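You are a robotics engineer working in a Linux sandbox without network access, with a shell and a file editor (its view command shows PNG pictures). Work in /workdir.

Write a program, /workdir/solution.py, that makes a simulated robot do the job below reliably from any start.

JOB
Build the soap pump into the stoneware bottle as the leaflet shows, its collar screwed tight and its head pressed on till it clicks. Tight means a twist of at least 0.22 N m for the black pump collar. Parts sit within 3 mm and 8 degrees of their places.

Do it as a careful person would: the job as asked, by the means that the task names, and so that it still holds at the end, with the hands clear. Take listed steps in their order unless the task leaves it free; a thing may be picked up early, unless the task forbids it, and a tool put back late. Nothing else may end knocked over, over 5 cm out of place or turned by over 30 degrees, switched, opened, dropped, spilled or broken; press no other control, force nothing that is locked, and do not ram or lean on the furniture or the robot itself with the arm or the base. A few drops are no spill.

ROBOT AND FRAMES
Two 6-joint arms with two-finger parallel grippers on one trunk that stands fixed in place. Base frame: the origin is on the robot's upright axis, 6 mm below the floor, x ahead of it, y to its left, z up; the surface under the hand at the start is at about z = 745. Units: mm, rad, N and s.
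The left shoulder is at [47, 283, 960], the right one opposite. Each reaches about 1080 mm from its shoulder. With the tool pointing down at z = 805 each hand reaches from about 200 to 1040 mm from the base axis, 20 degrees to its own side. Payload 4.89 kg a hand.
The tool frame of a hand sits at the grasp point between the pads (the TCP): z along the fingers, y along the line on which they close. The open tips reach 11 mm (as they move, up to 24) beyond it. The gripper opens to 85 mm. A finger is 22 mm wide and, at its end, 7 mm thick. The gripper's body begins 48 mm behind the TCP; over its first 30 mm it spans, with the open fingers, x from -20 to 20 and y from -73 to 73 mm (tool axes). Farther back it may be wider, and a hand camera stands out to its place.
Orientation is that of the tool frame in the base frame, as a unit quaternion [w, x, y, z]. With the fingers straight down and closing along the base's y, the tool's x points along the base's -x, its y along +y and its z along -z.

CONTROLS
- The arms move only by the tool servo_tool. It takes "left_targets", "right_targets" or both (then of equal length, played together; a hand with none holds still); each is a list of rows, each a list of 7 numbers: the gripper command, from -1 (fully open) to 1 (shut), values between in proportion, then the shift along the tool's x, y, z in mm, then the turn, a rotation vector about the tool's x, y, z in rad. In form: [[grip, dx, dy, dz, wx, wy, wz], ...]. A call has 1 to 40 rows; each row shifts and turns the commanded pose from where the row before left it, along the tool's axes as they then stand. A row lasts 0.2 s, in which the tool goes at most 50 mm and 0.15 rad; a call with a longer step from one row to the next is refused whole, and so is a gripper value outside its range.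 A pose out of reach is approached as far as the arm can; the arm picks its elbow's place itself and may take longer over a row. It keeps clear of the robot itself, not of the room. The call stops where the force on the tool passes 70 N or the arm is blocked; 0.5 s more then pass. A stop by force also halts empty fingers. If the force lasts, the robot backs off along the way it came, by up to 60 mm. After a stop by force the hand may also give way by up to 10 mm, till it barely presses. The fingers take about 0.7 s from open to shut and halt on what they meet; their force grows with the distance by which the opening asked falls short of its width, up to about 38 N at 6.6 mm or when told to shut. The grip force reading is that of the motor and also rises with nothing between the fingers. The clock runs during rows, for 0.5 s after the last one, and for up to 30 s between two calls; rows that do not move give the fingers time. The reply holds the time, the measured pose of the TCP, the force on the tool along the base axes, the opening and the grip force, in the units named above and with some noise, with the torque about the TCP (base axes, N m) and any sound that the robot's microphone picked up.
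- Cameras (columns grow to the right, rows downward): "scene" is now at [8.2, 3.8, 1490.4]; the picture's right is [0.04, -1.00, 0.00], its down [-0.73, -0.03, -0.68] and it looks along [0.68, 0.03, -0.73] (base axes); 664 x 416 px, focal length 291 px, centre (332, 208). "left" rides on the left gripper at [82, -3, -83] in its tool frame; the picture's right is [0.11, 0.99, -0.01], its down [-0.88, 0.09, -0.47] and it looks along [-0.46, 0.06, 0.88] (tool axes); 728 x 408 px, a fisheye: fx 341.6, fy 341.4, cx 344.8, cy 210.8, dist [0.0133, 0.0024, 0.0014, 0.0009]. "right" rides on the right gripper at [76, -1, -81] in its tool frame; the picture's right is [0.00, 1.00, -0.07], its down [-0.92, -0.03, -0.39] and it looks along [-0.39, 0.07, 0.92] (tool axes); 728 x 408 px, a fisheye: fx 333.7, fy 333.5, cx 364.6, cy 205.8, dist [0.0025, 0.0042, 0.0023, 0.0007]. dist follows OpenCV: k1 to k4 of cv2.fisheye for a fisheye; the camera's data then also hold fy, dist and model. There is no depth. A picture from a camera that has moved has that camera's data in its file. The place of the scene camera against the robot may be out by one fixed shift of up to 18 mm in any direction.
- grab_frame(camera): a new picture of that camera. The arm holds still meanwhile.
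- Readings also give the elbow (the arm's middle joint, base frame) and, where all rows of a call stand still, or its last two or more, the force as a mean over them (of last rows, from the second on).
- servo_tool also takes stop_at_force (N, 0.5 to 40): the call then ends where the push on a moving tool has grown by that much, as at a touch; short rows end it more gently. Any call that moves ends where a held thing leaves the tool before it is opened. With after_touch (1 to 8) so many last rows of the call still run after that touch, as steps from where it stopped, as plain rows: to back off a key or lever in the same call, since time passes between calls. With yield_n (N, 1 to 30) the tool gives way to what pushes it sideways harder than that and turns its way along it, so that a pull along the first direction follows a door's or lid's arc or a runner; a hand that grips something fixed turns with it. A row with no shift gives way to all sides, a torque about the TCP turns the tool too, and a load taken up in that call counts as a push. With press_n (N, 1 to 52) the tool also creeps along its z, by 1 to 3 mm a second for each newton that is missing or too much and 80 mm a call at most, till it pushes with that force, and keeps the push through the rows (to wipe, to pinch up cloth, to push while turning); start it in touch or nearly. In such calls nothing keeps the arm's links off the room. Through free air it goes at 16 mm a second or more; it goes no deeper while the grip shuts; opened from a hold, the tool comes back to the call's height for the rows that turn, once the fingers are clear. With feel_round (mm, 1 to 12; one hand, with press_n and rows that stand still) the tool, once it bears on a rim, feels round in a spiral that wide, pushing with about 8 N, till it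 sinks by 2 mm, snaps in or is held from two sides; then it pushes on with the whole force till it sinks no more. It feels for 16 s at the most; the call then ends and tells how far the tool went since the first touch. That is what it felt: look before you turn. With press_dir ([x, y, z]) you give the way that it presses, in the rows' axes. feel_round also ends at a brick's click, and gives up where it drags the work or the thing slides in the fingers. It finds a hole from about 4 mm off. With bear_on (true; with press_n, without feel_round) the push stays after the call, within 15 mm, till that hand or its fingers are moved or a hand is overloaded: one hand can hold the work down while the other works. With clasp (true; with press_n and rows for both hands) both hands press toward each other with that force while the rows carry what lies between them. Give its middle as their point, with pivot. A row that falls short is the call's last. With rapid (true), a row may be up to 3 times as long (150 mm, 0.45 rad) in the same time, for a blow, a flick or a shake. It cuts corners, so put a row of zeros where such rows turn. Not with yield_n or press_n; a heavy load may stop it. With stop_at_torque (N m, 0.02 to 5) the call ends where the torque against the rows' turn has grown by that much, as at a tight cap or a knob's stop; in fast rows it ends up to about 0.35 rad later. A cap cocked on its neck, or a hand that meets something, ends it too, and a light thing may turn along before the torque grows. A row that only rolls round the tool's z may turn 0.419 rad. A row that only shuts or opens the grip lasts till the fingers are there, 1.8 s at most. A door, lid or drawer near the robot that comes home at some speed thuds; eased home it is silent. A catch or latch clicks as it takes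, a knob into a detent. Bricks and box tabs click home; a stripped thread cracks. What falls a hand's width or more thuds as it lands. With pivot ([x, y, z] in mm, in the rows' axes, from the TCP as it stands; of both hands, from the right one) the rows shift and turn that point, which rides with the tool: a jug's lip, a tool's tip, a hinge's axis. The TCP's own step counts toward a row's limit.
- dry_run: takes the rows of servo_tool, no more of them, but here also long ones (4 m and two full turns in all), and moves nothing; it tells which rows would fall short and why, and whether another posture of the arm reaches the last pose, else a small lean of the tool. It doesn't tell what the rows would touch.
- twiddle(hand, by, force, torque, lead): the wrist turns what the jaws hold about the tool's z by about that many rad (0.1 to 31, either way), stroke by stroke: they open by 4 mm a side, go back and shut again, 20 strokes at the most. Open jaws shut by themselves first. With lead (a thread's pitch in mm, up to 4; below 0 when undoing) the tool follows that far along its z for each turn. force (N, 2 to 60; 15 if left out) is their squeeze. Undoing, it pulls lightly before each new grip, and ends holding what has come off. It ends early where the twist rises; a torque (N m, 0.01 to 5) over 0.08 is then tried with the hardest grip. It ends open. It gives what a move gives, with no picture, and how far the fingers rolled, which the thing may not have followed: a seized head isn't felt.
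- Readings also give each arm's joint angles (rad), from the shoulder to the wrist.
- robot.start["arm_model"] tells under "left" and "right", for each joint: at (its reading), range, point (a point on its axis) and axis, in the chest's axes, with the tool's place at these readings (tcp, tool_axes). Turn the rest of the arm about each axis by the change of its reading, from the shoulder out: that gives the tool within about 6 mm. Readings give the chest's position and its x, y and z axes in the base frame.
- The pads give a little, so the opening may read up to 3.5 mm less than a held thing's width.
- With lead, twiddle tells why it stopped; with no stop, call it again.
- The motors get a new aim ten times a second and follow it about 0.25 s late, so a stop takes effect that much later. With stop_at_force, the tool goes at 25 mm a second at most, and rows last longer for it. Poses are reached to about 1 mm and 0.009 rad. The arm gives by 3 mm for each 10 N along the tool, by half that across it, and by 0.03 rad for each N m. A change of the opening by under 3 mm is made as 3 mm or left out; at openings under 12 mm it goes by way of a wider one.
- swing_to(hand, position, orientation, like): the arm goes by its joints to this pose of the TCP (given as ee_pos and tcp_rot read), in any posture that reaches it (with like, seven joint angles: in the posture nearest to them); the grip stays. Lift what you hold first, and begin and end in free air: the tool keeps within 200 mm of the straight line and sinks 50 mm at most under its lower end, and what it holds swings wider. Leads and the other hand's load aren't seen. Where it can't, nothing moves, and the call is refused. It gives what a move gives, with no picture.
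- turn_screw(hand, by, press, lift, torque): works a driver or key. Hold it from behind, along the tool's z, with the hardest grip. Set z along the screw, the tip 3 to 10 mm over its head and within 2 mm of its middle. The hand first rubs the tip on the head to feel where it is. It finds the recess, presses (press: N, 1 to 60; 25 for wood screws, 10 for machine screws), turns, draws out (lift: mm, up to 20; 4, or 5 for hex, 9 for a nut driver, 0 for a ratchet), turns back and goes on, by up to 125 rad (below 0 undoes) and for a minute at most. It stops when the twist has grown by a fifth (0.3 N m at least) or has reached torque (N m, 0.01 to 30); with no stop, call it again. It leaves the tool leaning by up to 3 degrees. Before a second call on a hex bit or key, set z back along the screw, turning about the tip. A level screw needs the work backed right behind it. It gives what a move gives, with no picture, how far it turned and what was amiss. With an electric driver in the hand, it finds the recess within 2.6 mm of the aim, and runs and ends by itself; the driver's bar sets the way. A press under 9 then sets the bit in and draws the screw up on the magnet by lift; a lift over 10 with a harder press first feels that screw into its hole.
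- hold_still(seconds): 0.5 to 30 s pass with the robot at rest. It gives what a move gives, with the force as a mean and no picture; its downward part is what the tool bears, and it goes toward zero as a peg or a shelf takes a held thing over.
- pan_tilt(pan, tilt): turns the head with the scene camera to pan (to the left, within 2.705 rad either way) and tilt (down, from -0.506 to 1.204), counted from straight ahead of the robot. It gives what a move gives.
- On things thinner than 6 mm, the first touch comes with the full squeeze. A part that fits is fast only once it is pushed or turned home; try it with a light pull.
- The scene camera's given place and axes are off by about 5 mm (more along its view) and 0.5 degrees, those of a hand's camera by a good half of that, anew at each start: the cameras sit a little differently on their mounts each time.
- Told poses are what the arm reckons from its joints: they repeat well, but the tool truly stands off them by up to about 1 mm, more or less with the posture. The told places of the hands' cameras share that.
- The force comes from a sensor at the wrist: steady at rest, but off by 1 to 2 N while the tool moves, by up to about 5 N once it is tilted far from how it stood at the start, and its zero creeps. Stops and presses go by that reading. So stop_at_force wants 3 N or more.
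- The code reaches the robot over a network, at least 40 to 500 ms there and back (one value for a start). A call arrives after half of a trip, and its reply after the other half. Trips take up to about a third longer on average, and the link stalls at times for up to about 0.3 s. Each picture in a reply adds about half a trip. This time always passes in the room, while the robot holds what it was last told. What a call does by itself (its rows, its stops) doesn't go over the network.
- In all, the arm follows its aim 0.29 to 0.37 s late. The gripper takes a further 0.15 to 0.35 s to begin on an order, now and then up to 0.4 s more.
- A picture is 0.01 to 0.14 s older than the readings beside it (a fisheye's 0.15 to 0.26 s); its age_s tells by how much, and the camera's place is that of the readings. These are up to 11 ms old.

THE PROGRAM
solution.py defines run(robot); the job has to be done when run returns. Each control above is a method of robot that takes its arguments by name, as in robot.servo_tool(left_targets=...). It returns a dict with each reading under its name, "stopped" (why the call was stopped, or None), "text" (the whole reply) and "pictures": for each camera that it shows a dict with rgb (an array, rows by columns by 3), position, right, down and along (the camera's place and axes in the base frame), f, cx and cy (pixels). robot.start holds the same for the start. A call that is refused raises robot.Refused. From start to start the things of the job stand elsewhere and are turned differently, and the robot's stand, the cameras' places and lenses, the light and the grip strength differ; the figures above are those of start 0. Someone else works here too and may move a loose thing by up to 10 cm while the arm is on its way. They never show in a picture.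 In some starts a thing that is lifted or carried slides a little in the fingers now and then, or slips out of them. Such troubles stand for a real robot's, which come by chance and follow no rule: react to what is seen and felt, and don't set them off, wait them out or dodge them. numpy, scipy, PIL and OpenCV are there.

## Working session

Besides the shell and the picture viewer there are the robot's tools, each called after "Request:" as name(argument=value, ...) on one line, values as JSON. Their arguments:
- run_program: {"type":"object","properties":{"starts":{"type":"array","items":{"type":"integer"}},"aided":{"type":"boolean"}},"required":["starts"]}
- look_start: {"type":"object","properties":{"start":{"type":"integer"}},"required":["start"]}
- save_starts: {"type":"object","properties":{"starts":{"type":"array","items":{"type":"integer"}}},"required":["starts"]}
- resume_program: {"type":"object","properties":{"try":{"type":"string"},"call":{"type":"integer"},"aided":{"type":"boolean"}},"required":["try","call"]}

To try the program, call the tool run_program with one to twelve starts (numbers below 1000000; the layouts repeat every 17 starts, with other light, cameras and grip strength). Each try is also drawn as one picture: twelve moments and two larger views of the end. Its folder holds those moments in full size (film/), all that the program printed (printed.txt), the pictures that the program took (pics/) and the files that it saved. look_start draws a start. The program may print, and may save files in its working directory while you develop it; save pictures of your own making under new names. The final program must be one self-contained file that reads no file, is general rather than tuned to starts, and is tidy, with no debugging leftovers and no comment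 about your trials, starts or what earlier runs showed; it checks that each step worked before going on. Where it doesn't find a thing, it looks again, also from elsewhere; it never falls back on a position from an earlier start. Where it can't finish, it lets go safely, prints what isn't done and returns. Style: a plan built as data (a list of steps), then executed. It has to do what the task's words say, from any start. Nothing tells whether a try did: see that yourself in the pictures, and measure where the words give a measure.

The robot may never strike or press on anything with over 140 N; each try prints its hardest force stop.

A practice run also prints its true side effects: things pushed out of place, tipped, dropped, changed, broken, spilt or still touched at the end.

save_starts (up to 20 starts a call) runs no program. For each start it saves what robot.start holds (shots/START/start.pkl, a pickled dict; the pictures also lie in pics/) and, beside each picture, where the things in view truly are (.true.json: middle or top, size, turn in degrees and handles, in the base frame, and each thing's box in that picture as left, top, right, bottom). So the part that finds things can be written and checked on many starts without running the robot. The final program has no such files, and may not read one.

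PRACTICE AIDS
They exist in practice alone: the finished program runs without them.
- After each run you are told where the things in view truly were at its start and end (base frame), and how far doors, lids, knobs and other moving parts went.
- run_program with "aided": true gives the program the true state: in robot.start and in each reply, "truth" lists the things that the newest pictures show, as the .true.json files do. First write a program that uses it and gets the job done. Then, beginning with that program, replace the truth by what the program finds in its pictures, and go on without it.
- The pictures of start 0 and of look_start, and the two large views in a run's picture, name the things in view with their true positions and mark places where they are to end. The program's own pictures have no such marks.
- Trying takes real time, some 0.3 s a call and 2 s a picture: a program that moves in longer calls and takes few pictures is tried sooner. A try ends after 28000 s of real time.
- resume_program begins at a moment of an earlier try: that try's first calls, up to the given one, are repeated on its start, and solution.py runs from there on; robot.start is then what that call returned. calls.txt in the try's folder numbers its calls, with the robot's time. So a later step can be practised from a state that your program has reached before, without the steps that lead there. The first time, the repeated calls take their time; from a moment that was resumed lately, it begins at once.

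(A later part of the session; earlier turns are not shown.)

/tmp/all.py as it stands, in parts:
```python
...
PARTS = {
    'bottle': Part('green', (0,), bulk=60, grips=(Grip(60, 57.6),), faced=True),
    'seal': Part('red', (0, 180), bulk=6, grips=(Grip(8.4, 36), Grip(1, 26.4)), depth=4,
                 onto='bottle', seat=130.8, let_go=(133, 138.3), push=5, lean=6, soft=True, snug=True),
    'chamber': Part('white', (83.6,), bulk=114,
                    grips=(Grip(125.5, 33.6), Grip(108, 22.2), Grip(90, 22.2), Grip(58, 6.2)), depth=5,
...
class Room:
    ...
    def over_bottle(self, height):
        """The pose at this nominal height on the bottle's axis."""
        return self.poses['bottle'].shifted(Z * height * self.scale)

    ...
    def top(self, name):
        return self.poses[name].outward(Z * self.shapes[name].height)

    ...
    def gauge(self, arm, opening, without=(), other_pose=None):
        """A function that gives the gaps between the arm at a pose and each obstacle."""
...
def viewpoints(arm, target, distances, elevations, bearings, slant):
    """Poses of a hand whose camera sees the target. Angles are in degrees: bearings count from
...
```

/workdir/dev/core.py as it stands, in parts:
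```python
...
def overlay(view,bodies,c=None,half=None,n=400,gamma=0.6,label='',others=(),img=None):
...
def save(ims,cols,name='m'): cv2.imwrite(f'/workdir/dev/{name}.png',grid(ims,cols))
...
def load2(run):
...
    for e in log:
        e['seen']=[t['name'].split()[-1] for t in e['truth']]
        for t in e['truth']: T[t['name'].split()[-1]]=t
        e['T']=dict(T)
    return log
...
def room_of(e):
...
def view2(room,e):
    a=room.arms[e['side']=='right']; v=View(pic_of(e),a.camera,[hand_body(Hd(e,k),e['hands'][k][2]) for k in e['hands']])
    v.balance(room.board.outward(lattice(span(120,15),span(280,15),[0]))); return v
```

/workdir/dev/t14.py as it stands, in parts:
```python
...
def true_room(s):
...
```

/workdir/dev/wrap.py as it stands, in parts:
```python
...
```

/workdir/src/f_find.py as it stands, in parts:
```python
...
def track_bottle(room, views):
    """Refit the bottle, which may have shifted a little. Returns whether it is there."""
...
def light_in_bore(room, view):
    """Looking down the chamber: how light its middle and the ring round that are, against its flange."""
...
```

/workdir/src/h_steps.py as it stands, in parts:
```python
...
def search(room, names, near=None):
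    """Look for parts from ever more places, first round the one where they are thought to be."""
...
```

```bash
cd /workdir && cat src/h*.py
```

```text
# ---------------------------------------------------------------- looking

# Rounds of places to look at, in the board's frame (y toward the arm's side), each with a bearing.
BOARD_ROUND = ((-90, 190, 180), (40, 190, 140), (-40, 20, 150))
WIDER_ROUNDS = (((60, 60, 110), (-220, 60, 140), (-120, 280, 150), (50, 240, 180)),
                ((-300, 150, 170), (-150, 400, 170), (30, 380, 150), (0, 100, 90), (-130, 100, 110)))


def view_of(room, picture, camera):
    return View(picture, camera, [hand_body(arm.pose, arm.opening) for arm in room.arms])


def look(room, arm):
    arm.rest()
    view = view_of(room, room.robot.grab_frame(camera=arm.side)['pictures'][arm.side], arm.camera)
    view.balance(room.board.outward(lattice(span(120, 15), span(280, 15), [0])))
    return view


def tour(room, stations, distances=(320, 360, 400), elevations=(65, 55, 75, 45)):
    """Views by both hands. For an arm, stations gives the places to look at, each with a bearing."""
    views = []
    for arm in sorted(room.arms, key=lambda arm: -norm(arm.pose.p - arm.parking.p)):
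        arm.set_jaws(FULL_OPENING)
        for target, bearing in stations(arm):
            poses = viewpoints(arm, target, distances, elevations, (bearing, 180), 15)
            if room.travel_to_any(arm, (pose for pose in poses if pose.p[2] > room.safe_height())):
                views.append(look(room, arm))
        room.park(arm)
    return views


def tour_board(room, spots):
    return tour(room, lambda arm: [(room.board.outward([x, y * arm.sign, 0]), bearing) for x, y, bearing in spots])


def tour_round(room, place, **manner):
    return tour(room, lambda arm: [(room.ground(place), bearing) for bearing in (165, 115)], **manner)


def note_parts(room, names, views):
    """Note where the views show these parts. Returns the ones that they don't show."""
    missing = []
    for name in names:
        pose = spot(room, name, views)
        if pose is None:
            missing.append(name)
        elif name == 'bottle':
            move_bottle(room, pose)
            room.bottle_lost = False
        else:
            room.poses[name] = pose
    return missing


def search(room, names, near=None):
    """Look for parts from ever more places, first round the one where they are thought to be."""
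    if near is not None:
        names = note_parts(room, names, tour_round(room, near))
    for spots in (WIDER_ROUNDS[0], BOARD_ROUND, WIDER_ROUNDS[1]):
        if names:
            names = note_parts(room, names, tour_board(room, spots))
    if names:
        raise Trouble('not found: the ' + ', the '.join(names))


def find_again(room, name):
    """Search for a part that has gone from its place, then look closely at how it lies."""
    search(room, [name], room.last_seen[name])
    room.last_seen[name] = room.body(name).middle
    if note_parts(room, [name], tour_round(room, room.last_seen[name], distances=(230, 270, 320), elevations=(50, 65))):
        del room.poses[name]
        raise Trouble(f'from close by, what looked like the {name} does not')


def calibrate_arm(arm, views):
    bare = [view.unblocked() for view in views if view.camera is arm.camera]
    sightings = [(view, pad) for view in bare for pad in pad_bodies(view.carrier, FULL_OPENING)]
    if calibrate(arm.camera, sightings) < 0.3:
        raise Trouble(f'the {arm.side} camera does not show its fingers')


def survey(room):
    """Find the board and all the parts."""
    room.poses.clear()
    room.bottle_lost = True
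    for arm in room.arms:
        arm.set_jaws(FULL_OPENING)
    pictures = {side: room.robot.grab_frame(camera=side)['pictures'][side] for side in ('scene', 'left', 'right')}
    views = [view_of(room, pictures[arm.side], arm.camera) for arm in room.arms]
    for arm in room.arms:
        calibrate_arm(arm, views)
    overall = views + [view_of(room, pictures['scene'], Camera(Pose(), pictures['scene']))]
    board = spot_board(overall, TABLE_Z + BOARD_THICKNESS)
    fit(product(overall, [board]), spreads=(6, 4, 3, 2, 1.3, 0.9))
    room.furnish(board)
    close = tour_board(room, BOARD_ROUND)
    for arm in room.arms:
        calibrate_arm(arm, views + close)
    if fit(product(close, [board])) < 0.3:
        raise Trouble('the board is not found')
    room.furnish(board)
    search(room, note_parts(room, sorted(PARTS, key=lambda name: -PARTS[name].width), close))


def watch(room, observer, height, worker_poses=()):
    """Bring a hand's camera beside the bottle, out of the way of the other hand at these poses."""
    observer.set_jaws(FULL_OPENING)
    gauges = [room.gauge(observer, FULL_OPENING, other_pose=pose) for pose in worker_poses]
    poses = viewpoints(observer, room.over_bottle(height).p, (190, 215, 245, 290), (18, 28), (100, 85, 115, 130, 150), 34)
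    if not room.travel_to_any(observer, (pose for pose in poses if all(gaps(pose).min() > 12 for gaps in gauges))):
        raise Trouble('there is no free place from which to watch the bottle')


def look_at_bottle(room, *arms):
    """Views of the bottle by these hands, and its pose as the first of them finds it."""
    views = [look(room, arm) for arm in arms]
    if not track_bottle(room, views):
        room.bottle_lost = True
        raise Trouble('the bottle is not where it was')
    return views


def inspect(room, arm, name):
    """Look whether a part sits in or on the bottle, and note it as built if it does."""
    part = PARTS[name]
    if part.sunk:
        arm.set_jaws(60)
        room.park(room.other(arm))
        poses = viewpoints(arm, room.top('chamber'), (150, 180), (90,), (115, 140, 90, 180), 8)
        if not room.travel_to_any(arm, poses):
            raise Trouble('there is no free place from which to look into the chamber')
        middle, ring = light_in_bore(room, look_at_bottle(room, arm)[0])
        pose = room.over_bottle(part.seat)
    else:
        pose = spot_on_bottle(room, name, look_at_bottle(room, arm, room.other(arm)))
    if pose:
        room.poses[name] = pose
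        room.built += [name] * (name not in room.built)
    return bool(pose)


# ---------------------------------------------------------------- handling

# Where a part is tried in turn if it doesn't go in: off its line along the pads, and across them.
TRIAL_OFFSETS = ((0, 0), (0, 0), (1.2, 0), (-1.2, 0), (0, 1.2), (0, -1.2), (2.4, 0), (-2.4, 0),
                 (1.4, 1.4), (-1.4, 1.4), (-1.4, -1.4), (1.4, -1.4))


def open_and_lift(arm):
    width, arm.load = arm.load.width, None
    arm.set_jaws(max(width, arm.opening) + SPARE_OPENING)
    arm.back_off(Z, HOVER)


def reach_for(room, name):
    """Bring an open hand over a part. Returns the arm, and the hold that it is set for."""
    arm, hold = choose_hold(room, name)
    room.park(room.other(arm))
    arm.set_jaws(hold.width + SPARE_OPENING)
    room.travel(arm, hand_for(room, hold).shifted(Z * HOVER))
    return arm, hold


def close_on(room, arm, hold):
    """From just over a part: lower the hand and close it."""
    hand = hand_for(room, hold)
    for rise, step in ((8, 4), (0, 1.5)):
        if not arm.feel(hand.shifted(Z * rise), step=step) and arm.pose.p[2] > hand.p[2] + 2:
            raise Trouble(f'the fingers touched something over the {hold.name}')
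    arm.set_jaws(0)
    if not (6 if PARTS[hold.name].soft else hold.width - 3) < arm.opening < hold.width + 3:
        raise Trouble(f'the fingers did not close on the {hold.name}')


def take(room, arm, hold):
    close_on(room, arm, hold)
    pose = arm.pose.inverse() @ room.poses.pop(hold.name)
    if not PARTS[hold.name].faced:
        pose = Pose(pose.p, axes_from(pose.z, np.cross(Y, pose.z)))     # its y lies along the squeeze
    arm.load = replace(hold, pose=pose.shifted(-Y * pose.outward(hold.pinch)[1]))
    arm.back_off(way_up(room, arm), 40)


def fetch(room, name):
    """Take a part up. Returns the arm that holds it."""
    for _ in range(5):
        if name not in room.poses:
            find_again(room, name)
        arm, hold = reach_for(room, name)
        hand = hand_for(room, hold)
        if not track(room, name, [look(room, arm)]):
            room.last_seen[name] = room.poses.pop(name).p
        elif norm(hand_for(room, hold).p - hand.p) < 4:
            take(room, arm, hold)
            return arm
    raise Trouble(f'the {name} does not stay in its place')


def put_down(room, arm):
    """Lay what a hand holds on the board."""
    room.park(room.other(arm))
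    for hand in resting_places(room, arm):
        if room.travel_to_any(arm, [hand.shifted(Z * 25)]):
            arm.feel(hand.shifted(-Z * 6), force=4)
            open_and_lift(arm)
            return
    raise Trouble(f'there is no free place for the {arm.load.name}')


def upright_at(room, arm, foot):
    """The hand's pose at which its load stands upright on this point, the right way round."""
    part = arm.pose @ arm.load.pose
    axes = room.poses['bottle'].R if PARTS[arm.load.name].faced else turn_onto(part.z, Z) @ part.R
    return Pose(foot, axes) @ arm.load.pose.inverse()


def line_up(room, arm, entry):
    """By both cameras, bring the load upright over its opening, with this height on it just short of that."""
    onto = PARTS[arm.load.name].onto
    for _ in range(5):
        views = look_at_bottle(room, arm, room.other(arm))
        if not PARTS[arm.load.name].shiny and track_load(room, arm, views) < 0.15:
            raise Trouble(f'the {arm.load.name} does not sit in the fingers as it should')
        goal = upright_at(room, arm, room.top(onto) + Z * (5 - entry * room.scale))
        if norm(goal.p - arm.pose.p) < 2 and norm(turn_vector(goal.R.T @ arm.pose.R)) < 1.5 * DEG:
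            return
        if not arm.reaches(goal):
            raise Trouble(f'the {arm.load.name} sits askew in the fingers')
        arm.feel(goal, step=2.5)


def lower_in(room, arm, offset):
    """Lower the lined-up load till it can be let go. Returns whether it got that far."""
    part = PARTS[arm.load.name]
    mouth = room.top(part.onto) - Z * part.entries[-1] * room.scale + offset
    end = room.over_bottle(part.let_go[0]).p
    gentle = min(part.push, 8)
    for foot, force, step in ((mouth + Z * 1.5, gentle, 1), (mouth - Z * 3, gentle, 1), (end, part.push, 1.5)):
        if not arm.feel(upright_at(room, arm, foot), force, step):
            break
    return room.height_of(arm.pose @ arm.load.pose) < part.let_go[1]


def set_in(room, arm, axes):
    """Carry the load to the bottle, turned so, and lower it in."""
    name, hold = arm.load.name, arm.load.pose.inverse()
    part = PARTS[name]
    top = room.top(part.onto)
    room.travel(arm, Pose(top + Z * 16, axes) @ hold)
    watch(room, room.other(arm), room.height_of(Pose(top)) + 15, [Pose(room.over_bottle(part.let_go[0]).p, axes) @ hold])
    for entry in part.entries[:-1]:
        line_up(room, arm, entry)
    for along, across in TRIAL_OFFSETS:
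        line_up(room, arm, part.entries[-1])
        lined_up = arm.pose
        if lower_in(room, arm, along * unit(np.cross(arm.pose.y, Z)) + across * arm.pose.y):
            return
        arm.follow([arm.pose.shifted(Z * (lined_up.p - arm.pose.p))], step=3)
    raise Trouble(f'the {name} does not go in')


def install(room, name):
    """Take a part, if need be lay it down the right way up and take it anew, and set it into its place."""
    if name in room.built or name not in room.poses and room.is_over_bottle(room.last_seen[name]) and check_bottle_for(room, name):
        return
    for _ in range(5):
        arm = fetch(room, name)
        axes = setting_axes(room, arm, arm.load, spare_roll=0.1)
        if axes is None:
            put_down(room, arm)
            continue
        arm.clicked = False
        set_in(room, arm, axes)
        open_and_lift(arm)
        if inspect(room, arm, name):
            return
        raise Trouble(f'the {name} is not on the bottle')
    raise Trouble(f'the {name} does not come to lie so that it can be set in')


def hover(room, opening):
    """Bring the nearer hand over what is built, and the other beside it to watch. Returns the first."""
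    top = room.over_bottle(max(room.height_of(Pose(room.top(name))) for name in ['bottle', *room.built])).p
    for arm in sorted(room.arms, key=lambda arm: norm(arm.pose.p - top)):
        hand = Pose(top + Z * tip_reach(0), axes_from(-Z, heading(arm.sign * 115 * DEG)))
        if arm.reaches(hand.shifted(Z * HOVER)):
            if room.route(arm, hand.shifted(Z * HOVER)) is None:
                room.park(room.other(arm))
            room.travel(arm, hand.shifted(Z * HOVER))
            arm.set_jaws(opening)
            watch(room, room.other(arm), room.height_of(Pose(top)), [hand.shifted(-Z * 15)])
            return arm
    raise Trouble('no hand reaches over the bottle')


def check_bottle_for(room, name):
    return inspect(room, hover(room, 60), name)


def press_home(room, name, opening, forces):
    """Press on a part's top with the finger tips, unless it is home already."""
    if room.is_home(name):
        return
    arm = hover(room, opening)
    top = room.over_bottle(room.height_of(Pose(room.top(name)))).p
    hand = Pose(top + Z * tip_reach(opening), arm.pose.R)
    if arm.feel(hand.shifted(Z * 4), step=4):
        arm.feel(hand.shifted(-Z * 10))
    arm.clicked = False
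    for force in forces:
        arm.servo(np.zeros((8, 6)), press_n=force)
        if arm.clicked:
            break
    arm.back_off(Z, HOVER)
    arm.set_jaws(60)
    if not inspect(room, arm, name) or not room.is_home(name):
        raise Trouble(f'the {name} is not home')


def turn_nozzle(room):
    """Turn the head till its nozzle stands over the label, unless it does already."""
    def angle_to_go():
        return wrap(azimuth(room.poses['bottle'].x) - azimuth(room.poses['head'].x))

    if abs(angle_to_go()) < 4 * DEG:
        return
    arm, hold = reach_for(room, 'head')
    watch(room, room.other(arm), PARTS['head'].seat, [hand_for(room, hold)])
    if inspect(room, arm, 'head'):
        close_on(room, arm, hold)
        arm.follow([spun(arm.pose, room.poses['head'].p, turn(Z * angle_to_go()))], turn_step=0.03, stop_at_torque=0.3)
        arm.set_jaws(hold.width + SPARE_OPENING)
        arm.back_off(Z, HOVER)
    if not inspect(room, arm, 'head') or abs(angle_to_go()) > 4 * DEG:
        raise Trouble('the nozzle is not over the label')


TIGHT = 0.4       # N m


def steady_bottle(room):
    """Take the bottle by its body. Returns the arm that holds it."""
    for arm in room.arms:
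        room.park(arm)
    for holder, hold in screwing_holds(room):
        holder.set_jaws(FULL_OPENING)
        if room.travel_to_any(holder, [room.poses['bottle'] @ hold @ Pose(-Z * 70)]):
            look_at_bottle(room, holder)
            for back in (25, 0):
                if not holder.feel(room.poses['bottle'] @ hold @ Pose(-Z * back), step=4):
                    raise Trouble('the fingers touched something beside the bottle')
            holder.set_jaws(PARTS['bottle'].width * room.scale + 5)
            holder.set_jaws(0)
            if abs(holder.opening - PARTS['bottle'].width * room.scale) > 3:
                raise Trouble('the fingers did not close on the bottle')
            return holder
    raise Trouble('no hand can steady the bottle')


def screw_stroke(arm, idle_twist):
    """Turn the gripped collar as far as the wrist goes. Returns whether it has come tight."""
    twist, firm = 0, 0
    while arm.roll(arm.pose) < 2.4:
        angle = 0.25 if twist < 0.15 else 0.04
        if not arm.servo([[0, 0, 0, 0, 0, angle], [0] * 6, [0] * 6], press_n=6):
            raise Trouble('the hand was stopped while it turned the collar')
        twist = arm.torque[2] - idle_twist
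        firm += twist > 0.3
        if twist > 0.6 or firm >= 3 and twist > TIGHT:
            return True
    return False


def screw_collar(room):
    part = PARTS['collar']
    width = part.width * room.scale
    holder = steady_bottle(room)
    arm = room.other(holder)

    def on_collar(rise, roll):
        height = (room.poses['collar'].p[2] - room.poses['bottle'].p[2]) + part.grips[0].height * room.scale
        return arm.rolled(room.poses['bottle'].p + Z * (height - part.depth + tip_reach(width) + rise), -Z, roll)

    arm.set_jaws(width + SPARE_OPENING)
    room.travel(arm, on_collar(60, -2.6))
    for _ in range(8):
        if not inspect(room, arm, 'collar'):
            raise Trouble('the collar is not on the bottle')
        if not arm.feel(on_collar(0, -2.6), step=4):
            raise Trouble('the fingers touched something over the collar')
        idle_twist = arm.torque[2]
        arm.set_jaws(0)
        if abs(arm.opening - width) > 3:
            raise Trouble('the fingers did not close on the collar')
        tight = screw_stroke(arm, idle_twist)
        arm.set_jaws(width + SPARE_OPENING)
        arm.follow([on_collar(15, arm.roll(arm.pose)), on_collar(15, -2.6)])
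        if tight:
            break
    arm.back_off(Z, 50)
    inspect(room, arm, 'collar')
    holder.set_jaws(FULL_OPENING)
    holder.back_off(-holder.pose.z, 70)
    if not tight or not room.is_home('collar'):
        raise Trouble('the collar has not come tight on its seat')


def clear_hands(room):
    """Lay down or let go of whatever is held, and take both hands well away."""
    for arm in sorted(room.arms, key=lambda arm: -arm.pose.p[2]):
        if arm.load:
            arm.back_off(Z, 30 + room.shapes[arm.load.name].height)
            put_down(room, arm)
        elif norm(arm.pose.p - arm.parking.p) > 10:
            arm.set_jaws(max(arm.asked_opening, arm.opening + SPARE_OPENING * (arm.asked_opening == 0)))
            arm.back_off(-arm.pose.z, 60)
    for arm in sorted(room.arms, key=lambda arm: -arm.pose.p[2]):
        room.park(arm)
```

```bash
cd /workdir && cat dev/wrap.py dev/ed.py dev/tr.sh dev/core.py dev/v.py && ls dev runs | head -100
```

```text
# ================= dev wrapper
import pickle, time as _time, traceback, functools
np.set_printoptions(precision=1, suppress=True, linewidth=200)
class D: pass
D.log=[]; D.T={}; D.lines=[]; D.stack=[]; D.room=None; D.calls=0; D.t0=_time.time(); D.t=0
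def dsay(*a): D.lines.append('%4d %4.0f %4.0f '%(D.calls,D.t,_time.time()-D.t0)+'  '*len(D.stack)+' '.join(str(x) for x in a))
def dfmt(v):
    if isinstance(v,(float,np.floating)): return '%.2f'%v
    if isinstance(v,Arm): return v.side
    if isinstance(v,Pose): return 'P%s tilt %.1f az %.0f'%(v.p,min(angle_between(v.z,Z),angle_between(v.z,-Z))/DEG,azimuth(v.x)/DEG)
    if isinstance(v,(tuple,list)): return '('+' '.join(dfmt(x) for x in v[:9])+')' if len(v)<10 else '[%d]'%len(v)
    if isinstance(v,(Room,View,Body)) or np.ndim(v)==2: return ''
    if isinstance(v,Hold): return '%s w%.0f lean %.0f pad %s'%(v.name,v.width,angle_between(v.pose.z,-Z)/DEG,v.pose.outward(v.pinch)-Z*tip_reach(v.width))
    return str(v)
class Spy:
    def __init__(s,r): s._r=r; s.start=r.start; s.Refused=r.Refused
    def __getattr__(s,k):
        f=getattr(s._r,k)
        def g(**kw):
            r=f(**kw); D.calls+=1; D.t=r.get('t',D.t)
            for t in r.get('truth',[]) if k=='grab_frame' else []: D.T[t['name'].split()[-1]]=t
            if r.get('stopped'): dsay('STOP',re.sub('the force on the tool changed.*','force',r['stopped'][15:]).split(';')[0][:90],[(a.side,a.pose.p) for a in D.room.arms if a.load] if 'left the' in r['stopped'] else '')
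            for l in r['text'].split('\n'):
                if 'heard' in l: dsay('SOUND',l)
            if k=='grab_frame':
                m=D.room; pic=dict(r['pictures'][kw['camera']]); pic['rgb']=cv2.imencode('.png',np.asarray(pic['rgb']))[1]
                D.log.append(dict(tag='/'.join(D.stack),side=kw['camera'],pic=pic,truth=r.get('truth',[]),call=D.calls,
                    hands={b.side:(b.pose.p,b.pose.R,b.opening) for b in m.arms},
                    cams={b.side:[(c.p,c.R) for c in (b.camera.told_mount,b.camera.mount)] for b in m.arms},
                    loads={b.side:(b.load.name,b.load.pose.p,b.load.pose.R) for b in m.arms if b.load},
                    poses={n:(p.p,p.R) for n,p in m.poses.items()},built=list(m.built),
                    board=(m.board.p,m.board.R,m.scale) if hasattr(m,'board') else None))
            return r
        return g
def derr(n,pose=None):
    m=D.room; pose=pose or m.poses.get(n)
    if pose is None: return ''
    s=''
    if 'bottle' in m.poses and n!='bottle' and norm((pose.p-m.poses['bottle'].p)[:2])<25:
        s='rel %s h %.1f tilt %.1f '%((pose.p-m.poses['bottle'].p)[:2],m.height_of(pose),angle_between(pose.z,Z)/DEG)
        if n=='head': s+='yaw %.1f '%(wrap(azimuth(pose.x)-azimuth(m.poses['bottle'].x))/DEG)
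    if n in D.T:
        t=D.T[n]; s+='| err %s tilt %.0f/%d'%(m.body(n,pose).middle-t['centre'],angle_between(pose.z,Z)/DEG,t['tilt'])
        if PARTS[n].faced: s+=' yaw %.1f'%(wrap(azimuth(pose.x)-(t['yaw']-90)*DEG)/DEG)
    return s
def dheld(a): return derr(a.load.name,a.pose@a.load.pose) if a.load else ''
EXTRA=dict(spot=lambda a,r:derr(a[1],r) if r else '', track=lambda a,r:derr(a[1]), track_bottle=lambda a,r:'%s %.1f '%(D.room.poses['bottle'].p,azimuth(D.room.poses['bottle'].x)/DEG)+derr('bottle'),
    track_load=lambda a,r:'inhand %s '%a[1].load.pose.p+dheld(a[1]), spot_on_bottle=lambda a,r:derr(a[1],r) if r else '', lower_in=lambda a,r:dheld(a[1]).split('|')[0]+str(a[1].force),
    take=lambda a,r:'opening %.1f'%a[1].opening, screw_stroke=lambda a,r:'%s %s %.2f roll %.1f'%(a[0].pose.p,a[0].force,a[0].torque[2],a[0].roll(a[0].pose)))
def dwrap(name,nest):
    f=globals()[name]
    @functools.wraps(f)
    def g(*a,**k):
        head=name+' '+' '.join(x for x in (dfmt(x) for x in [*a,*k.values()] if not (isinstance(x,list) and x and isinstance(x[0],(View,Body)))) if x)
        if nest: dsay(head); D.stack.append(' '.join(head.split()[:2]) if nest>1 else name)
        try: r=f(*a,**k)
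        finally:
            if nest: D.stack.pop()
        if not nest or name in EXTRA: dsay(head,'#%d'%(len(D.log)-1),'->',dfmt(r),'m%.2f'%D.m,EXTRA[name](a,r) if name in EXTRA else '')
        return r
    globals()[name]=g
D.m=0
_match=match
def match(*a,**k):
    r=_match(*a,**k); D.m=r.max(); return r
for n in 'survey turn_nozzle install press_home screw_collar clear_hands'.split(): dwrap(n,2)
for n in 'search fetch take set_in inspect put_down steady_bottle lower_in'.split(): dwrap(n,1)
for n in 'spot try_at track track_bottle track_load spot_on_bottle light_in_bore screw_stroke calibrate'.split(): dwrap(n,0)
PLAN=[(t,globals()[a.__name__],d) for t,a,d in PLAN]
_init=Room.__init__
def _i(s,r): D.room=s; _init(s,r)
Room.__init__=_i
_print=print
def print(*a): (D.__dict__.get("n",0)<3 or "one" in a[0][:9] or "built" in a[0]) and _print(" ".join(a)[-90:] if "Not done" not in a[0] else a[0][:50]); D.n=D.__dict__.get("n",0)+1; dsay('PRINT',*a)
_run=run
def run(robot):
    t0=_time.time()
    try: _run(Spy(robot))
    except Exception: dsay(traceback.format_exc()); print("CRASH",traceback.format_exc()[-120:])
    finally:
        _print('calls',D.calls,'pics',len(D.log),'t %.0f real %.0f cpu %.0f'%(D.t,_time.time()-t0,_time.process_time()))
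        pickle.dump(D.log,open('log2.pkl','wb')); open('trace.txt','w').write('\n'.join(D.lines)+'\n')
import glob
def F(k): return glob.glob('/workdir/src/%s_*.py'%k)[0] if len(k)==1 else k
def sub(k,a,b,n=1):
    f=F(k); s=open(f).read(); assert s.count(a)>=1,(f,a); assert n==0 or s.count(a)==1,('multi',f,a); open(f,'w').write(s.replace(a,b))
def between(k,a,b,new):
    f=F(k); s=open(f).read(); i=s.index(a); j=s.index(b,i+1) if b else len(s); open(f,'w').write(s[:i]+new+s[j:])
#!/bin/bash
grep -v 'try_at\|calibrate\|track_bottle' /workdir/runs/$1/trace.txt | grep -v ' \(fetch\|set_in\|inspect\) \|lower_in [a-z]* \[[^#]*$\|take [^#]*$' | sed 's/  */ /g' | cut -c1-${2:-160}
import os
os.environ['OMP_NUM_THREADS']='1'; os.environ['OPENBLAS_NUM_THREADS']='1'
import glob,pickle,sys,time,re
for f in sorted(glob.glob('/workdir/src/*.py')): exec(compile(open(f).read(),f,'exec'))
cv2.setNumThreads(1)
np.set_printoptions(precision=2,suppress=True,linewidth=200)
from geo import grid
def load(run):
    log=pickle.load(open(f'/workdir/runs/{run}/log.pkl','rb')); T={}
    for e in log:
        e['seen']=[t['name'].split()[-1] for t in e.get('truth',[])]
        for t in e.get('truth',[]): T[t['name'].split()[-1]]=t
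        e['T']=dict(T)
    return log
def overlay(view,bodies,c=None,half=None,n=400,gamma=0.6,label='',others=(),img=None):
    c=bodies[0].middle if c is None else c; half=half or bodies[0].mesh.radius*1.25
    uv=view.project(c); k=n/(2*half/view.pixel_size(c))
    M=np.array([[-k,0,n/2+k*uv[0]],[0,-k,n/2+k*uv[1]]])
    src=view.rgb if img is None else np.dstack([img*255]*3)
    im=cv2.warpAffine((255*(src.clip(0,255)/255.)**gamma).astype(np.uint8)[...,::-1].copy(),M,(n,n),flags=cv2.INTER_CUBIC)
    for b in bodies:
        t=Trace(view,b,[*bodies,*others],b.mesh.radius/view.pixel_size(b.middle)/max(1,7/k))
        for p,o in zip(t.pixels,t.outline):
            q=M@[*p,1]; cv2.circle(im,(int(round(q[0])),int(round(q[1]))),1,(0,255,0) if o else (255,0,255),-1)
    cv2.putText(im,label,(3,14),0,.45,(0,255,255)); return im
def save(ims,cols,name='m'): cv2.imwrite(f'/workdir/dev/{name}.png',grid(ims,cols))
TINT=dict(bottle='green',seal='red',chamber='white',ball='steel',spring='steel',piston='blue',collar='black',sleeve='yellow',head='black')
def true_pose(n,t,shape):
    c=np.array(t['centre'])
    if n=='chamber' and t['tilt']>45:
        a=heading((t['yaw']-90)*DEG)*np.cos(6.3*DEG)+Z*np.sin(6.3*DEG); R=axes_from(a,Z)
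    else: R=turn(Z*(t['yaw']-90)*DEG)
    return Pose(c-R@shape.mesh.middle,R)
def true_board(log):
    b=[e['T']['board'] for e in log if 'board' in e['T']][0]; k=b['size'][0]/640
    return Body(board_mesh(),Pose([*b['centre'][:2],b['foot_top_z'][0]+BOARD_THICKNESS*k],turn(Z*(b['yaw']+90)*DEG)),(.4,.4,.6,0,0,.006,.001),size=k)
def Hd(e,side=None): return Pose(*e['hands'][side or e['side']][:2])
def views_of(log,board,cams=None):
    cams={} if cams is None else cams
    for e in log:
        if e['side']=='scene': continue
        cam=cams.setdefault(e['side'],Camera(Hd(e),e['pic']))
        e['view']=View(e['pic'],cam,Hd(e),[hand_body(Hd(e,k),e['hands'][k][2]) for k in e['hands']])
        e['view'].balance(board.pose.outward(lattice(span(120,20),span(280,20),[0])))
    return cams
class Rb: pass
_start=pickle.load(open('/workdir/shots/5/start.pkl','rb'))
def load2(run):
    log=pickle.load(open(sorted(glob.glob(f'/workdir/runs/{run}/log2.pkl'))[-1],'rb')); T={}
    for e in log:
        e['seen']=[t['name'].split()[-1] for t in e['truth']]
        for t in e['truth']: T[t['name'].split()[-1]]=t
        e['T']=dict(T)
    return log
def pic_of(e): return dict(e['pic'],rgb=cv2.imdecode(e['pic']['rgb'],1))
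def room_of(e):
    rb=Rb(); rb.start=_start; room=Room(rb); p,R,k=e['board']; room.furnish(Body(None,Pose(p,R),size=k))
    room.poses={n:Pose(*v) for n,v in e['poses'].items()}; room.built=list(e['built'])
    for a in room.arms:
        a.pose=Pose(*e['hands'][a.side][:2]); a.opening=e['hands'][a.side][2]
        a.camera.told_mount,a.camera.mount=(Pose(*c) for c in e['cams'][a.side])
        if a.side in e['loads']:
            n,p,R=e['loads'][a.side][:3]; a.load=mk_hold(n,Pose(p,R),k)
    return room
def mk_hold(n,pose,k): g=PARTS[n].grips[0]; return Hold(n,pose,Z*g.height*k,g.width*k)
def view2(room,e):
    a=room.arms[e['side']=='right']; v=View(pic_of(e),a.camera,[hand_body(Hd(e,k),e['hands'][k][2]) for k in e['hands']])
    v.balance(room.board.outward(lattice(span(120,15),span(280,15),[0]))); return v
# v.py run:idx:name[:half][:t]  overlay of a part as the program had it at the next picture; t = tint image
from core import *
ims=[]
for arg in sys.argv[1:]:
    run,i,n,*r=arg.split(':'); log=load2('*_start'+run if '_' not in run else run) ; i=int(i); e=log[i]; room=room_of(e if e['poses'] else log[9]); v=view2(room,e)
    a=[a for a in room.arms if a.load and a.load.name==n]
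    b=room.held_body(a[0]) if a else room.body(n,room.poses.get(n) or true_pose(n,e['T'][n],room.shapes[n]))
    half=float(r[0]) if r and r[0] else b.mesh.radius*1.6
    ims.append(overlay(v,[b],None,half,380,.7,arg,others=room.bodies(without=[n]),img=v.tint(b.tint) if 't' in r else None))
save(ims,4)
dev:
ba.py
core.py
data.py
e1.py
e2.py
e3.py
e4.py
e5.py
e6.py
e7.py
ed.py
exp1.py
geo.py
lib0.py
m.png
m2.png
main1.py
main2.py
main3.py
main4.py
main5.py
main6.py
mock.py
mont.py
ov.py
refine.py
sc0.png
sc1.png
sc2.png
sheet.py
showlog.py
t1.py
t10.py
t11.py
t12.py
t13.py
t14.py
t15.py
t16.py
t17.py
t18.py
t19.py
t2.py
t20.py
t21.py
t3.py
t4.py
t5.py
t6.py
t7.py
t8.py
t9.py
tr.sh
undef.py
v.py
wrap.py

runs:
002_start4
003_start4
006_start6
007_start5
008_start5
009_start22
010_start22
010_start39
011_start39
012_start39
013_start39
014_start39
015_start5
016_start5
017_start5
018_start5
019_start5
020_start5
021_start5
022_start5
023_start5
024_start0
024_start1
024_start10
024_start11
024_start12
024_start2
024_start3
024_start4
024_start6
024_start7
024_start8
024_start9
025_start2
025_start5
026_start100
026_start101
026_start102
026_start103
026_start104
026_start105
```

```bash
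cd /workdir && cat dev/mock.py && cat dev/t14.py dev/t20.py
```

```text
# smoke test: kinematic robot, perception run for real but overruled; usage: mock.py [fault rate] [seed]
import os; os.environ['OMP_NUM_THREADS']='1'
import sys,pickle,inspect as I; sys.path.insert(0,'/workdir'); os.chdir('/tmp')
import solution as S, numpy as np, cv2
from solution import Pose,Rotation,Z,norm
rate=float(sys.argv[1]) if sys.argv[1:] else 0; rng=np.random.default_rng(int(sys.argv[2]) if sys.argv[2:] else 0)
log=pickle.load(open('/workdir/runs/025_start5/log2.pkl','rb'))
def pic(e): return dict(e['pic'],rgb=cv2.imdecode(e['pic']['rgb'],1))
def callers(): return {f.function:f.frame.f_locals for f in I.stack(0)}
class R:
    class Refused(Exception): pass
    def __init__(s):
        s.start=pickle.load(open('/workdir/shots/5/start.pkl','rb')); s.r=dict(s.start,stopped=None); s.n=0; s.turn=0
    def pose(s,k): w,x,y,z=s.r[k+'_tcp_rot']; return Pose(s.r[k+'_ee_pos'],Rotation.from_quat([x,y,z,w]).as_matrix())
    def hold_still(s,seconds): return dict(s.r)
    def grab_frame(s,camera):
        s.n+=1
        if s.n<=9: return dict(s.r,pictures={camera:pic(log[s.n-1])})
        if camera=='scene': return dict(s.r,pictures={camera:pic(log[0])})
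        a=S.D.room.arms[camera=='right']; c=s.pose(camera)@a.camera.told_mount
        return dict(s.r,pictures={camera:dict(pic(log[1+(camera=='right')]),position=c.p,right=c.x,down=c.y,along=c.z)})
    def servo_tool(s,**kw):
        C=callers(); stop=None; text=''
        for k in ('left','right'):
            rows=kw.get(k+'_targets')
            if not rows: continue
            assert 1<=len(rows)<=40; p=s.pose(k)
            for r in rows:
                assert norm(np.array(r[1:4]))<=50 and (norm(np.array(r[4:]))<=.15 or abs(r[6])<=.419 and not any(r[1:6])) and -1<=r[0]<=1,r; p=p.nudged(r[1:])
            x,y,z,w=Rotation.from_matrix(p.R).as_quat(); s.r[k+'_tcp_rot']=[w,x,y,z]; s.r[k+'_ee_pos']=p.p
            o=(1-rows[-1][0])*42.5
            if o>0: s.r[k+'_width']=o; s.r[k+'_wrist_torque']=[0,0,0]
            elif 'set_jaws' in C: s.r[k+'_width']=C['take']['hold'].width if 'take' in C else 56 if 'steady_bottle' in C else 43.4 if 'screw_collar' in C else 29 if 'turn_nozzle' in C else 0
            elif 'travel' in C and rng.random()<rate: s.r[k+'_width']=0; stop='stopped in row 1: the held thing left the tool'
            if 'screw_stroke' in C: s.turn+=sum(r[6] for r in rows); s.r[k+'_wrist_torque']=[0,0,.7*(s.turn>17)]
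            if 'stop_at_force' in kw and rng.random()<rate/3: stop='stopped in row 1: force'
            if kw.get('press_n',0)>30: text='heard: snap'
        return dict(s.r,stopped=stop,text=text)
rb=R()
def over(name,f):
    real=getattr(S,name); seen=set()
    def g(*a,**k):
        if rb.n<=9: return real(*a,**k)
        key=str([x for x in a if isinstance(x,str)])+str(len(S.D.room.built))
        if key not in seen:
            seen.add(key); m=S.D.room; keep=dict(m.poses); held=[b.load and b.load.pose for b in m.arms]
            real(*a,**k); m.poses.clear(); m.poses.update(keep)
            for b,h in zip(m.arms,held):
                if h: b.load.pose=h
        return f(*a,**k)
    setattr(S,name,g)
def fake_spot(room,name,views,*a):
    if name=='bottle': return room.poses[name]
    if rng.random()<rate: return None
    part=S.PARTS[name]; Rm=S.turn(Z*rng.uniform(0,7))@S.turn(S.X*S.DEG*(rng.choice(part.rests) if rng.random()<.5 else part.rests[0])); b=Z*part.bulk
    return Pose(room.board.outward([-90,-110,0])-Rm@b-Z*((room.shapes[name].points-b)@Rm.T)[:,2].min(),Rm)
over('spot',fake_spot); over('track',lambda *a:rng.random()>rate); over('track_bottle',lambda *a:rng.random()>rate/8); over('track_load',lambda *a:.5)
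def fake_on(room,name,views):
    C=callers(); up=0 if 'press_home' in C or 'turn_nozzle' in C or rb.turn>17 and name!='head' else 5
    return None if rng.random()<rate/3 else room.over_bottle(S.PARTS[name].seat+up).nudged([0,0,0,0,0,.2*(rate>0 and 'turn_nozzle' not in C)])
over('spot_on_bottle',fake_on); over('light_in_bore',lambda *a:(.3,.2))
S.run(rb)
from core import *
import json
class Rb: pass
def true_room(s):
    rb=Rb(); rb.start=pickle.load(open(f'../shots/{s}/start.pkl','rb')); T={}
    for k in (s,s+17,s+34):
        U={t['name'].split()[-1]:t for f in glob.glob(f'../shots/{k}/pics/*.true.json') for t in json.load(open(f))['things']}
        d=np.median([np.subtract(T[n]['centre'],U[n]['centre']) for n in T if n in U],0) if T else np.zeros(3)
        for n,t in U.items(): T.setdefault(n,dict(t,centre=t['centre']+d,foot_top_z=t['foot_top_z']+d[2]))
    room=Room(rb); b=T['bottle']; k=(b['foot_top_z'][1]-b['foot_top_z'][0])/137.8
    R=turn(Z*(b['yaw']+90)*DEG)
    room.furnish(Body(board_mesh(),Pose(np.array([*b['centre'][:2],b['foot_top_z'][0]])+R@X*55*k,R),size=k))
    for n in PARTS:
        if n in T: room.poses[n]=true_pose(n,T[n],room.shapes[n])
    room.poses['ball']=room.ball_stand
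    for a in room.arms: a.pose=a.parking
    return room
def settle(room,n,pose):
    part=PARTS[n]; b=Z*part.bulk*room.scale; c=pose.outward(b); t=angle_between(pose.z,Z)/DEG
    r=max([abs(x) for x in part.rests if abs(x)<=t+3] or [part.rests[0]])
    if n=='head' and r: R=turn(Z*azimuth(pose.x))@turn(X*r*DEG*(1 if pose.y[2]>0 else -1))
    else: R=turn(unit(np.cross(pose.z,Z))*(t-r)*DEG)@pose.R
    g=room.ground(c); return Pose(g-R@b-Z*((room.shapes[n].points-b)@R.T)[:,2].min(),R)
def plan(room,n):
    out=[]
    try:
        for _ in range(4):
            a,h=choose_hold(room,n); hand=hand_for(room,h); H=h.pose.inverse()
            out.append('%s%d/%d'%(a.side[0],angle_between(hand.z,-Z)/DEG+.5,np.sign(-H.x[2])*(angle_between(H.z,-Z)/DEG+.5)))
            if setting_axes(room,a,h) is not None: break
            a.load=h; room.poses.pop(n); r=next(resting_places(room,a),None); a.load=None
            out.append('w%d,a%d'%(h.width,abs(h.pose.outward(h.pinch)[0])+.5))
            if not r: out.append('NOPLACE'); break
            out.append('>%d'%(angle_between((r@h.pose).z,Z)/DEG+.5)); room.poses[n]=settle(room,n,r@h.pose)
        else: out.append('LOOP')
    except Trouble as t: out.append('NONE')
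    return n+':'+' '.join(out)
if __name__=='__main__':
  for s in map(int,sys.argv[2:]):
    room=true_room(s); out=[]; t0=time.time(); rng=np.random.default_rng(s)
    for n in list(PARTS)[1:]:
        if sys.argv[1]=='drop':
            while True:
                p=room.poses[n].p+rng.uniform(-70,70,3); pose=settle(room,n,Pose(p,turn(Z*rng.uniform(0,7))@turn(X*DEG*rng.choice(PARTS[n].rests[1:] or PARTS[n].rests))))
                if gap_to(room.blocks([n]),pose.outward(room.shapes[n].points))>-.5: break
            room.poses[n]=pose; out.append('[%d]'%(angle_between(pose.z,Z)/DEG+.5))
        out.append(plan(room,n))
        room.poses[n]=room.over_bottle(PARTS[n].seat); room.built.append(n)
    print(s,' '.join(out),'%.0fs'%(time.time()-t0))
from t14 import *
for s in (0,1,4,7):
    room=true_room(s); rng=np.random.default_rng(s)
    for n in list(PARTS)[1:]:
        while True:
            p=room.poses[n].p+rng.uniform(-70,70,3); pose=settle(room,n,Pose(p,turn(Z*rng.uniform(0,7))@turn(X*DEG*rng.choice(PARTS[n].rests[1:] or PARTS[n].rests))))
            if gap_to(room.blocks([n]),pose.outward(room.shapes[n].points))>-.5: break
        room.poses[n]=pose
        if n in ('spring','head','piston'): print(s,n,room.board.inward(pose.p),pose.z,'gap %.1f'%gap_to(room.blocks([n])[2:],pose.outward(room.shapes[n].points)),[(len(list(holds_on(room,n,g))),len(list(ways_to_take(room,n,g)))) for g in PARTS[n].grips])
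        room.poses[n]=room.over_bottle(PARTS[n].seat); room.built.append(n)
```

```bash
cd /workdir/dev && grep -h light_in_bore ../runs/027_*/trace.txt ../runs/025*/trace.txt | sed 's/  */ /g' | cut -c1-80; cat > t22.py <<'EOF'
from core import *
ims=[]
for run in sorted(glob.glob('../runs/%s_*'%sys.argv[1])):
    log=load2(run.split('/')[-1])
    for l in open(run+'/trace.txt'):
        if 'light_in_bore' in l:
            i=int(re.search(r'#(\d+)',l)[1]); e=log[i]; room=room_of(e); v=view2(room,e); track_bottle(room,[v])
            ims.append(overlay(v,[],room.over_bottle(110).p,26,200,.6,run[-3:]+' %.2f %.2f'%light_in_bore(room,v)))
save(ims,8)
EOF
python t22.py 027
cat > t23.py <<'EOF'
from t14 import *
for s in range(17):
    room=true_room(s)
    for n in ('seal','chamber'): room.poses[n]=room.over_bottle(PARTS[n].seat); room.built.append(n)
    out=[]
    for arm in room.arms:
        g=room.gauge(arm,60)
        for sl in (8,25):
            out.append(arm.side[0]+str(sl)+':'+','.join(str(b) for b in (180,140,115,90,60,30,0) if any(g(p).min()>14 for p in viewpoints(arm,room.top('chamber'),(150,),(90,),(b,),sl))))
    print(s,room.poses['bottle'].p.round(),' '.join(out))
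EOF
python t23.py
```

```text
 187 354 483 light_in_bore #47 -> (0.30 0.03) m0.34 
 135 237 358 light_in_bore #34 -> (0.33 0.03) m0.48 
 166 294 423 light_in_bore #40 -> (0.16 0.12) m0.55 
 136 262 382 light_in_bore #34 -> (0.32 0.05) m0.46 
 167 323 450 light_in_bore #40 -> (0.19 0.13) m0.49 
 149 242 351 light_in_bore #40 -> (0.24 0.06) m0.48 
 181 299 421 light_in_bore #46 -> (0.19 0.12) m0.52 
 141 232 358 light_in_bore #36 -> (0.38 0.04) m0.42 
 173 290 430 light_in_bore #42 -> (0.22 0.20) m0.41 
 244 483 633 light_in_bore #60 -> (0.23 0.05) m0.44 
 275 539 695 light_in_bore #66 -> (0.16 0.10) m0.48 
 232 536 636 light_in_bore #55 -> (0.39 0.04) m0.34 
 261 599 707 light_in_bore #61 -> (0.18 0.16) m0.35 
 277 361 light_in_bore #79 -> (0.28 0.02) m0.41 
 315 423 light_in_bore #88 -> (0.21 0.15) m0.41 
0 [ 671. -102.  754.] l8:90,60,30,0 l25:60,30,0 r8:180,140,115,90,60,30,0 r25:180,140,115,90,60,30,0
1 [578.  99. 742.] l8:180,140,115,90,60,30,0 l25:180,140,115,90,60,30,0 r8:180,140,0 r25:180,140,0
2 [677. -66. 757.] l8:180,115,90,60,30,0 l25:90,60,30,0 r8:180,140,115,90,60,30,0 r25:180,140,115,90,60,30,0
3 [809.  -4. 751.] l8:60,30,0 l25:60,30,0 r8:60,30,0 r25:60,30,0
4 [578.  24. 758.] l8:180,140,115,90,60,30,0 l25:180,140,115,90,60,30,0 r8:180,140,115,90,60,30,0 r25:180,140,115,30,0
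5 [642. -77. 755.] l8:180,140,115,90,60,30,0 l25:90,60,30,0 r8:180,140,115,90,60,30,0 r25:180,140,115,90,60,30,0
6 [565.  16. 750.] l8:180,140,115,90,60,30,0 l25:180,140,115,90,60,30,0 r8:180,140,115,90,60,30,0 r25:180,140,115,30,0
7 [766. -50. 742.] l8:60,30,0 l25:60,30,0 r8:90,60,30,0 r25:90,60,30,0
8 [759. -85. 750.] l8:60,30,0 l25:60,30,0 r8:180,140,115,90,60,30,0 r25:90,60,30,0
9 [709.  37. 744.] l8:180,140,115,90,60,30,0 l25:180,115,90,60,30,0 r8:180,115,90,60,30,0 r25:90,60,30,0
10 [780.   8. 750.] l8:60,30,0 l25:60,30,0 r8:60,30,0 r25:60,30,0
11 [675. -14. 755.] l8:180,140,115,90,60,30,0 l25:180,115,90,60,30,0 r8:180,140,115,90,60,30,0 r25:180,140,115,90,60,30,0
12 [747.   7. 750.] l8:90,60,30,0 l25:90,60,30,0 r8:90,60,30,0 r25:60,30,0
13 [ 661. -126.  751.] l8:90,60,30,0 l25:60,30,0 r8:180,140,115,90,60,30,0 r25:180,140,115,90,60,30,0
14 [600. -47. 750.] l8:180,140,115,90,60,30,0 l25:180,140,115,90,60,30,0 r8:180,140,115,90,60,30,0 r25:180,140,115,90,60,30,0
15 [784.  -9. 752.] l8:60,30,0 l25:60,30,0 r8:60,30,0 r25:60,30,0
16 [787. -25. 754.] l8:60,30,0 l25:60,30,0 r8:90,60,30,0 r25:60,30,0
```

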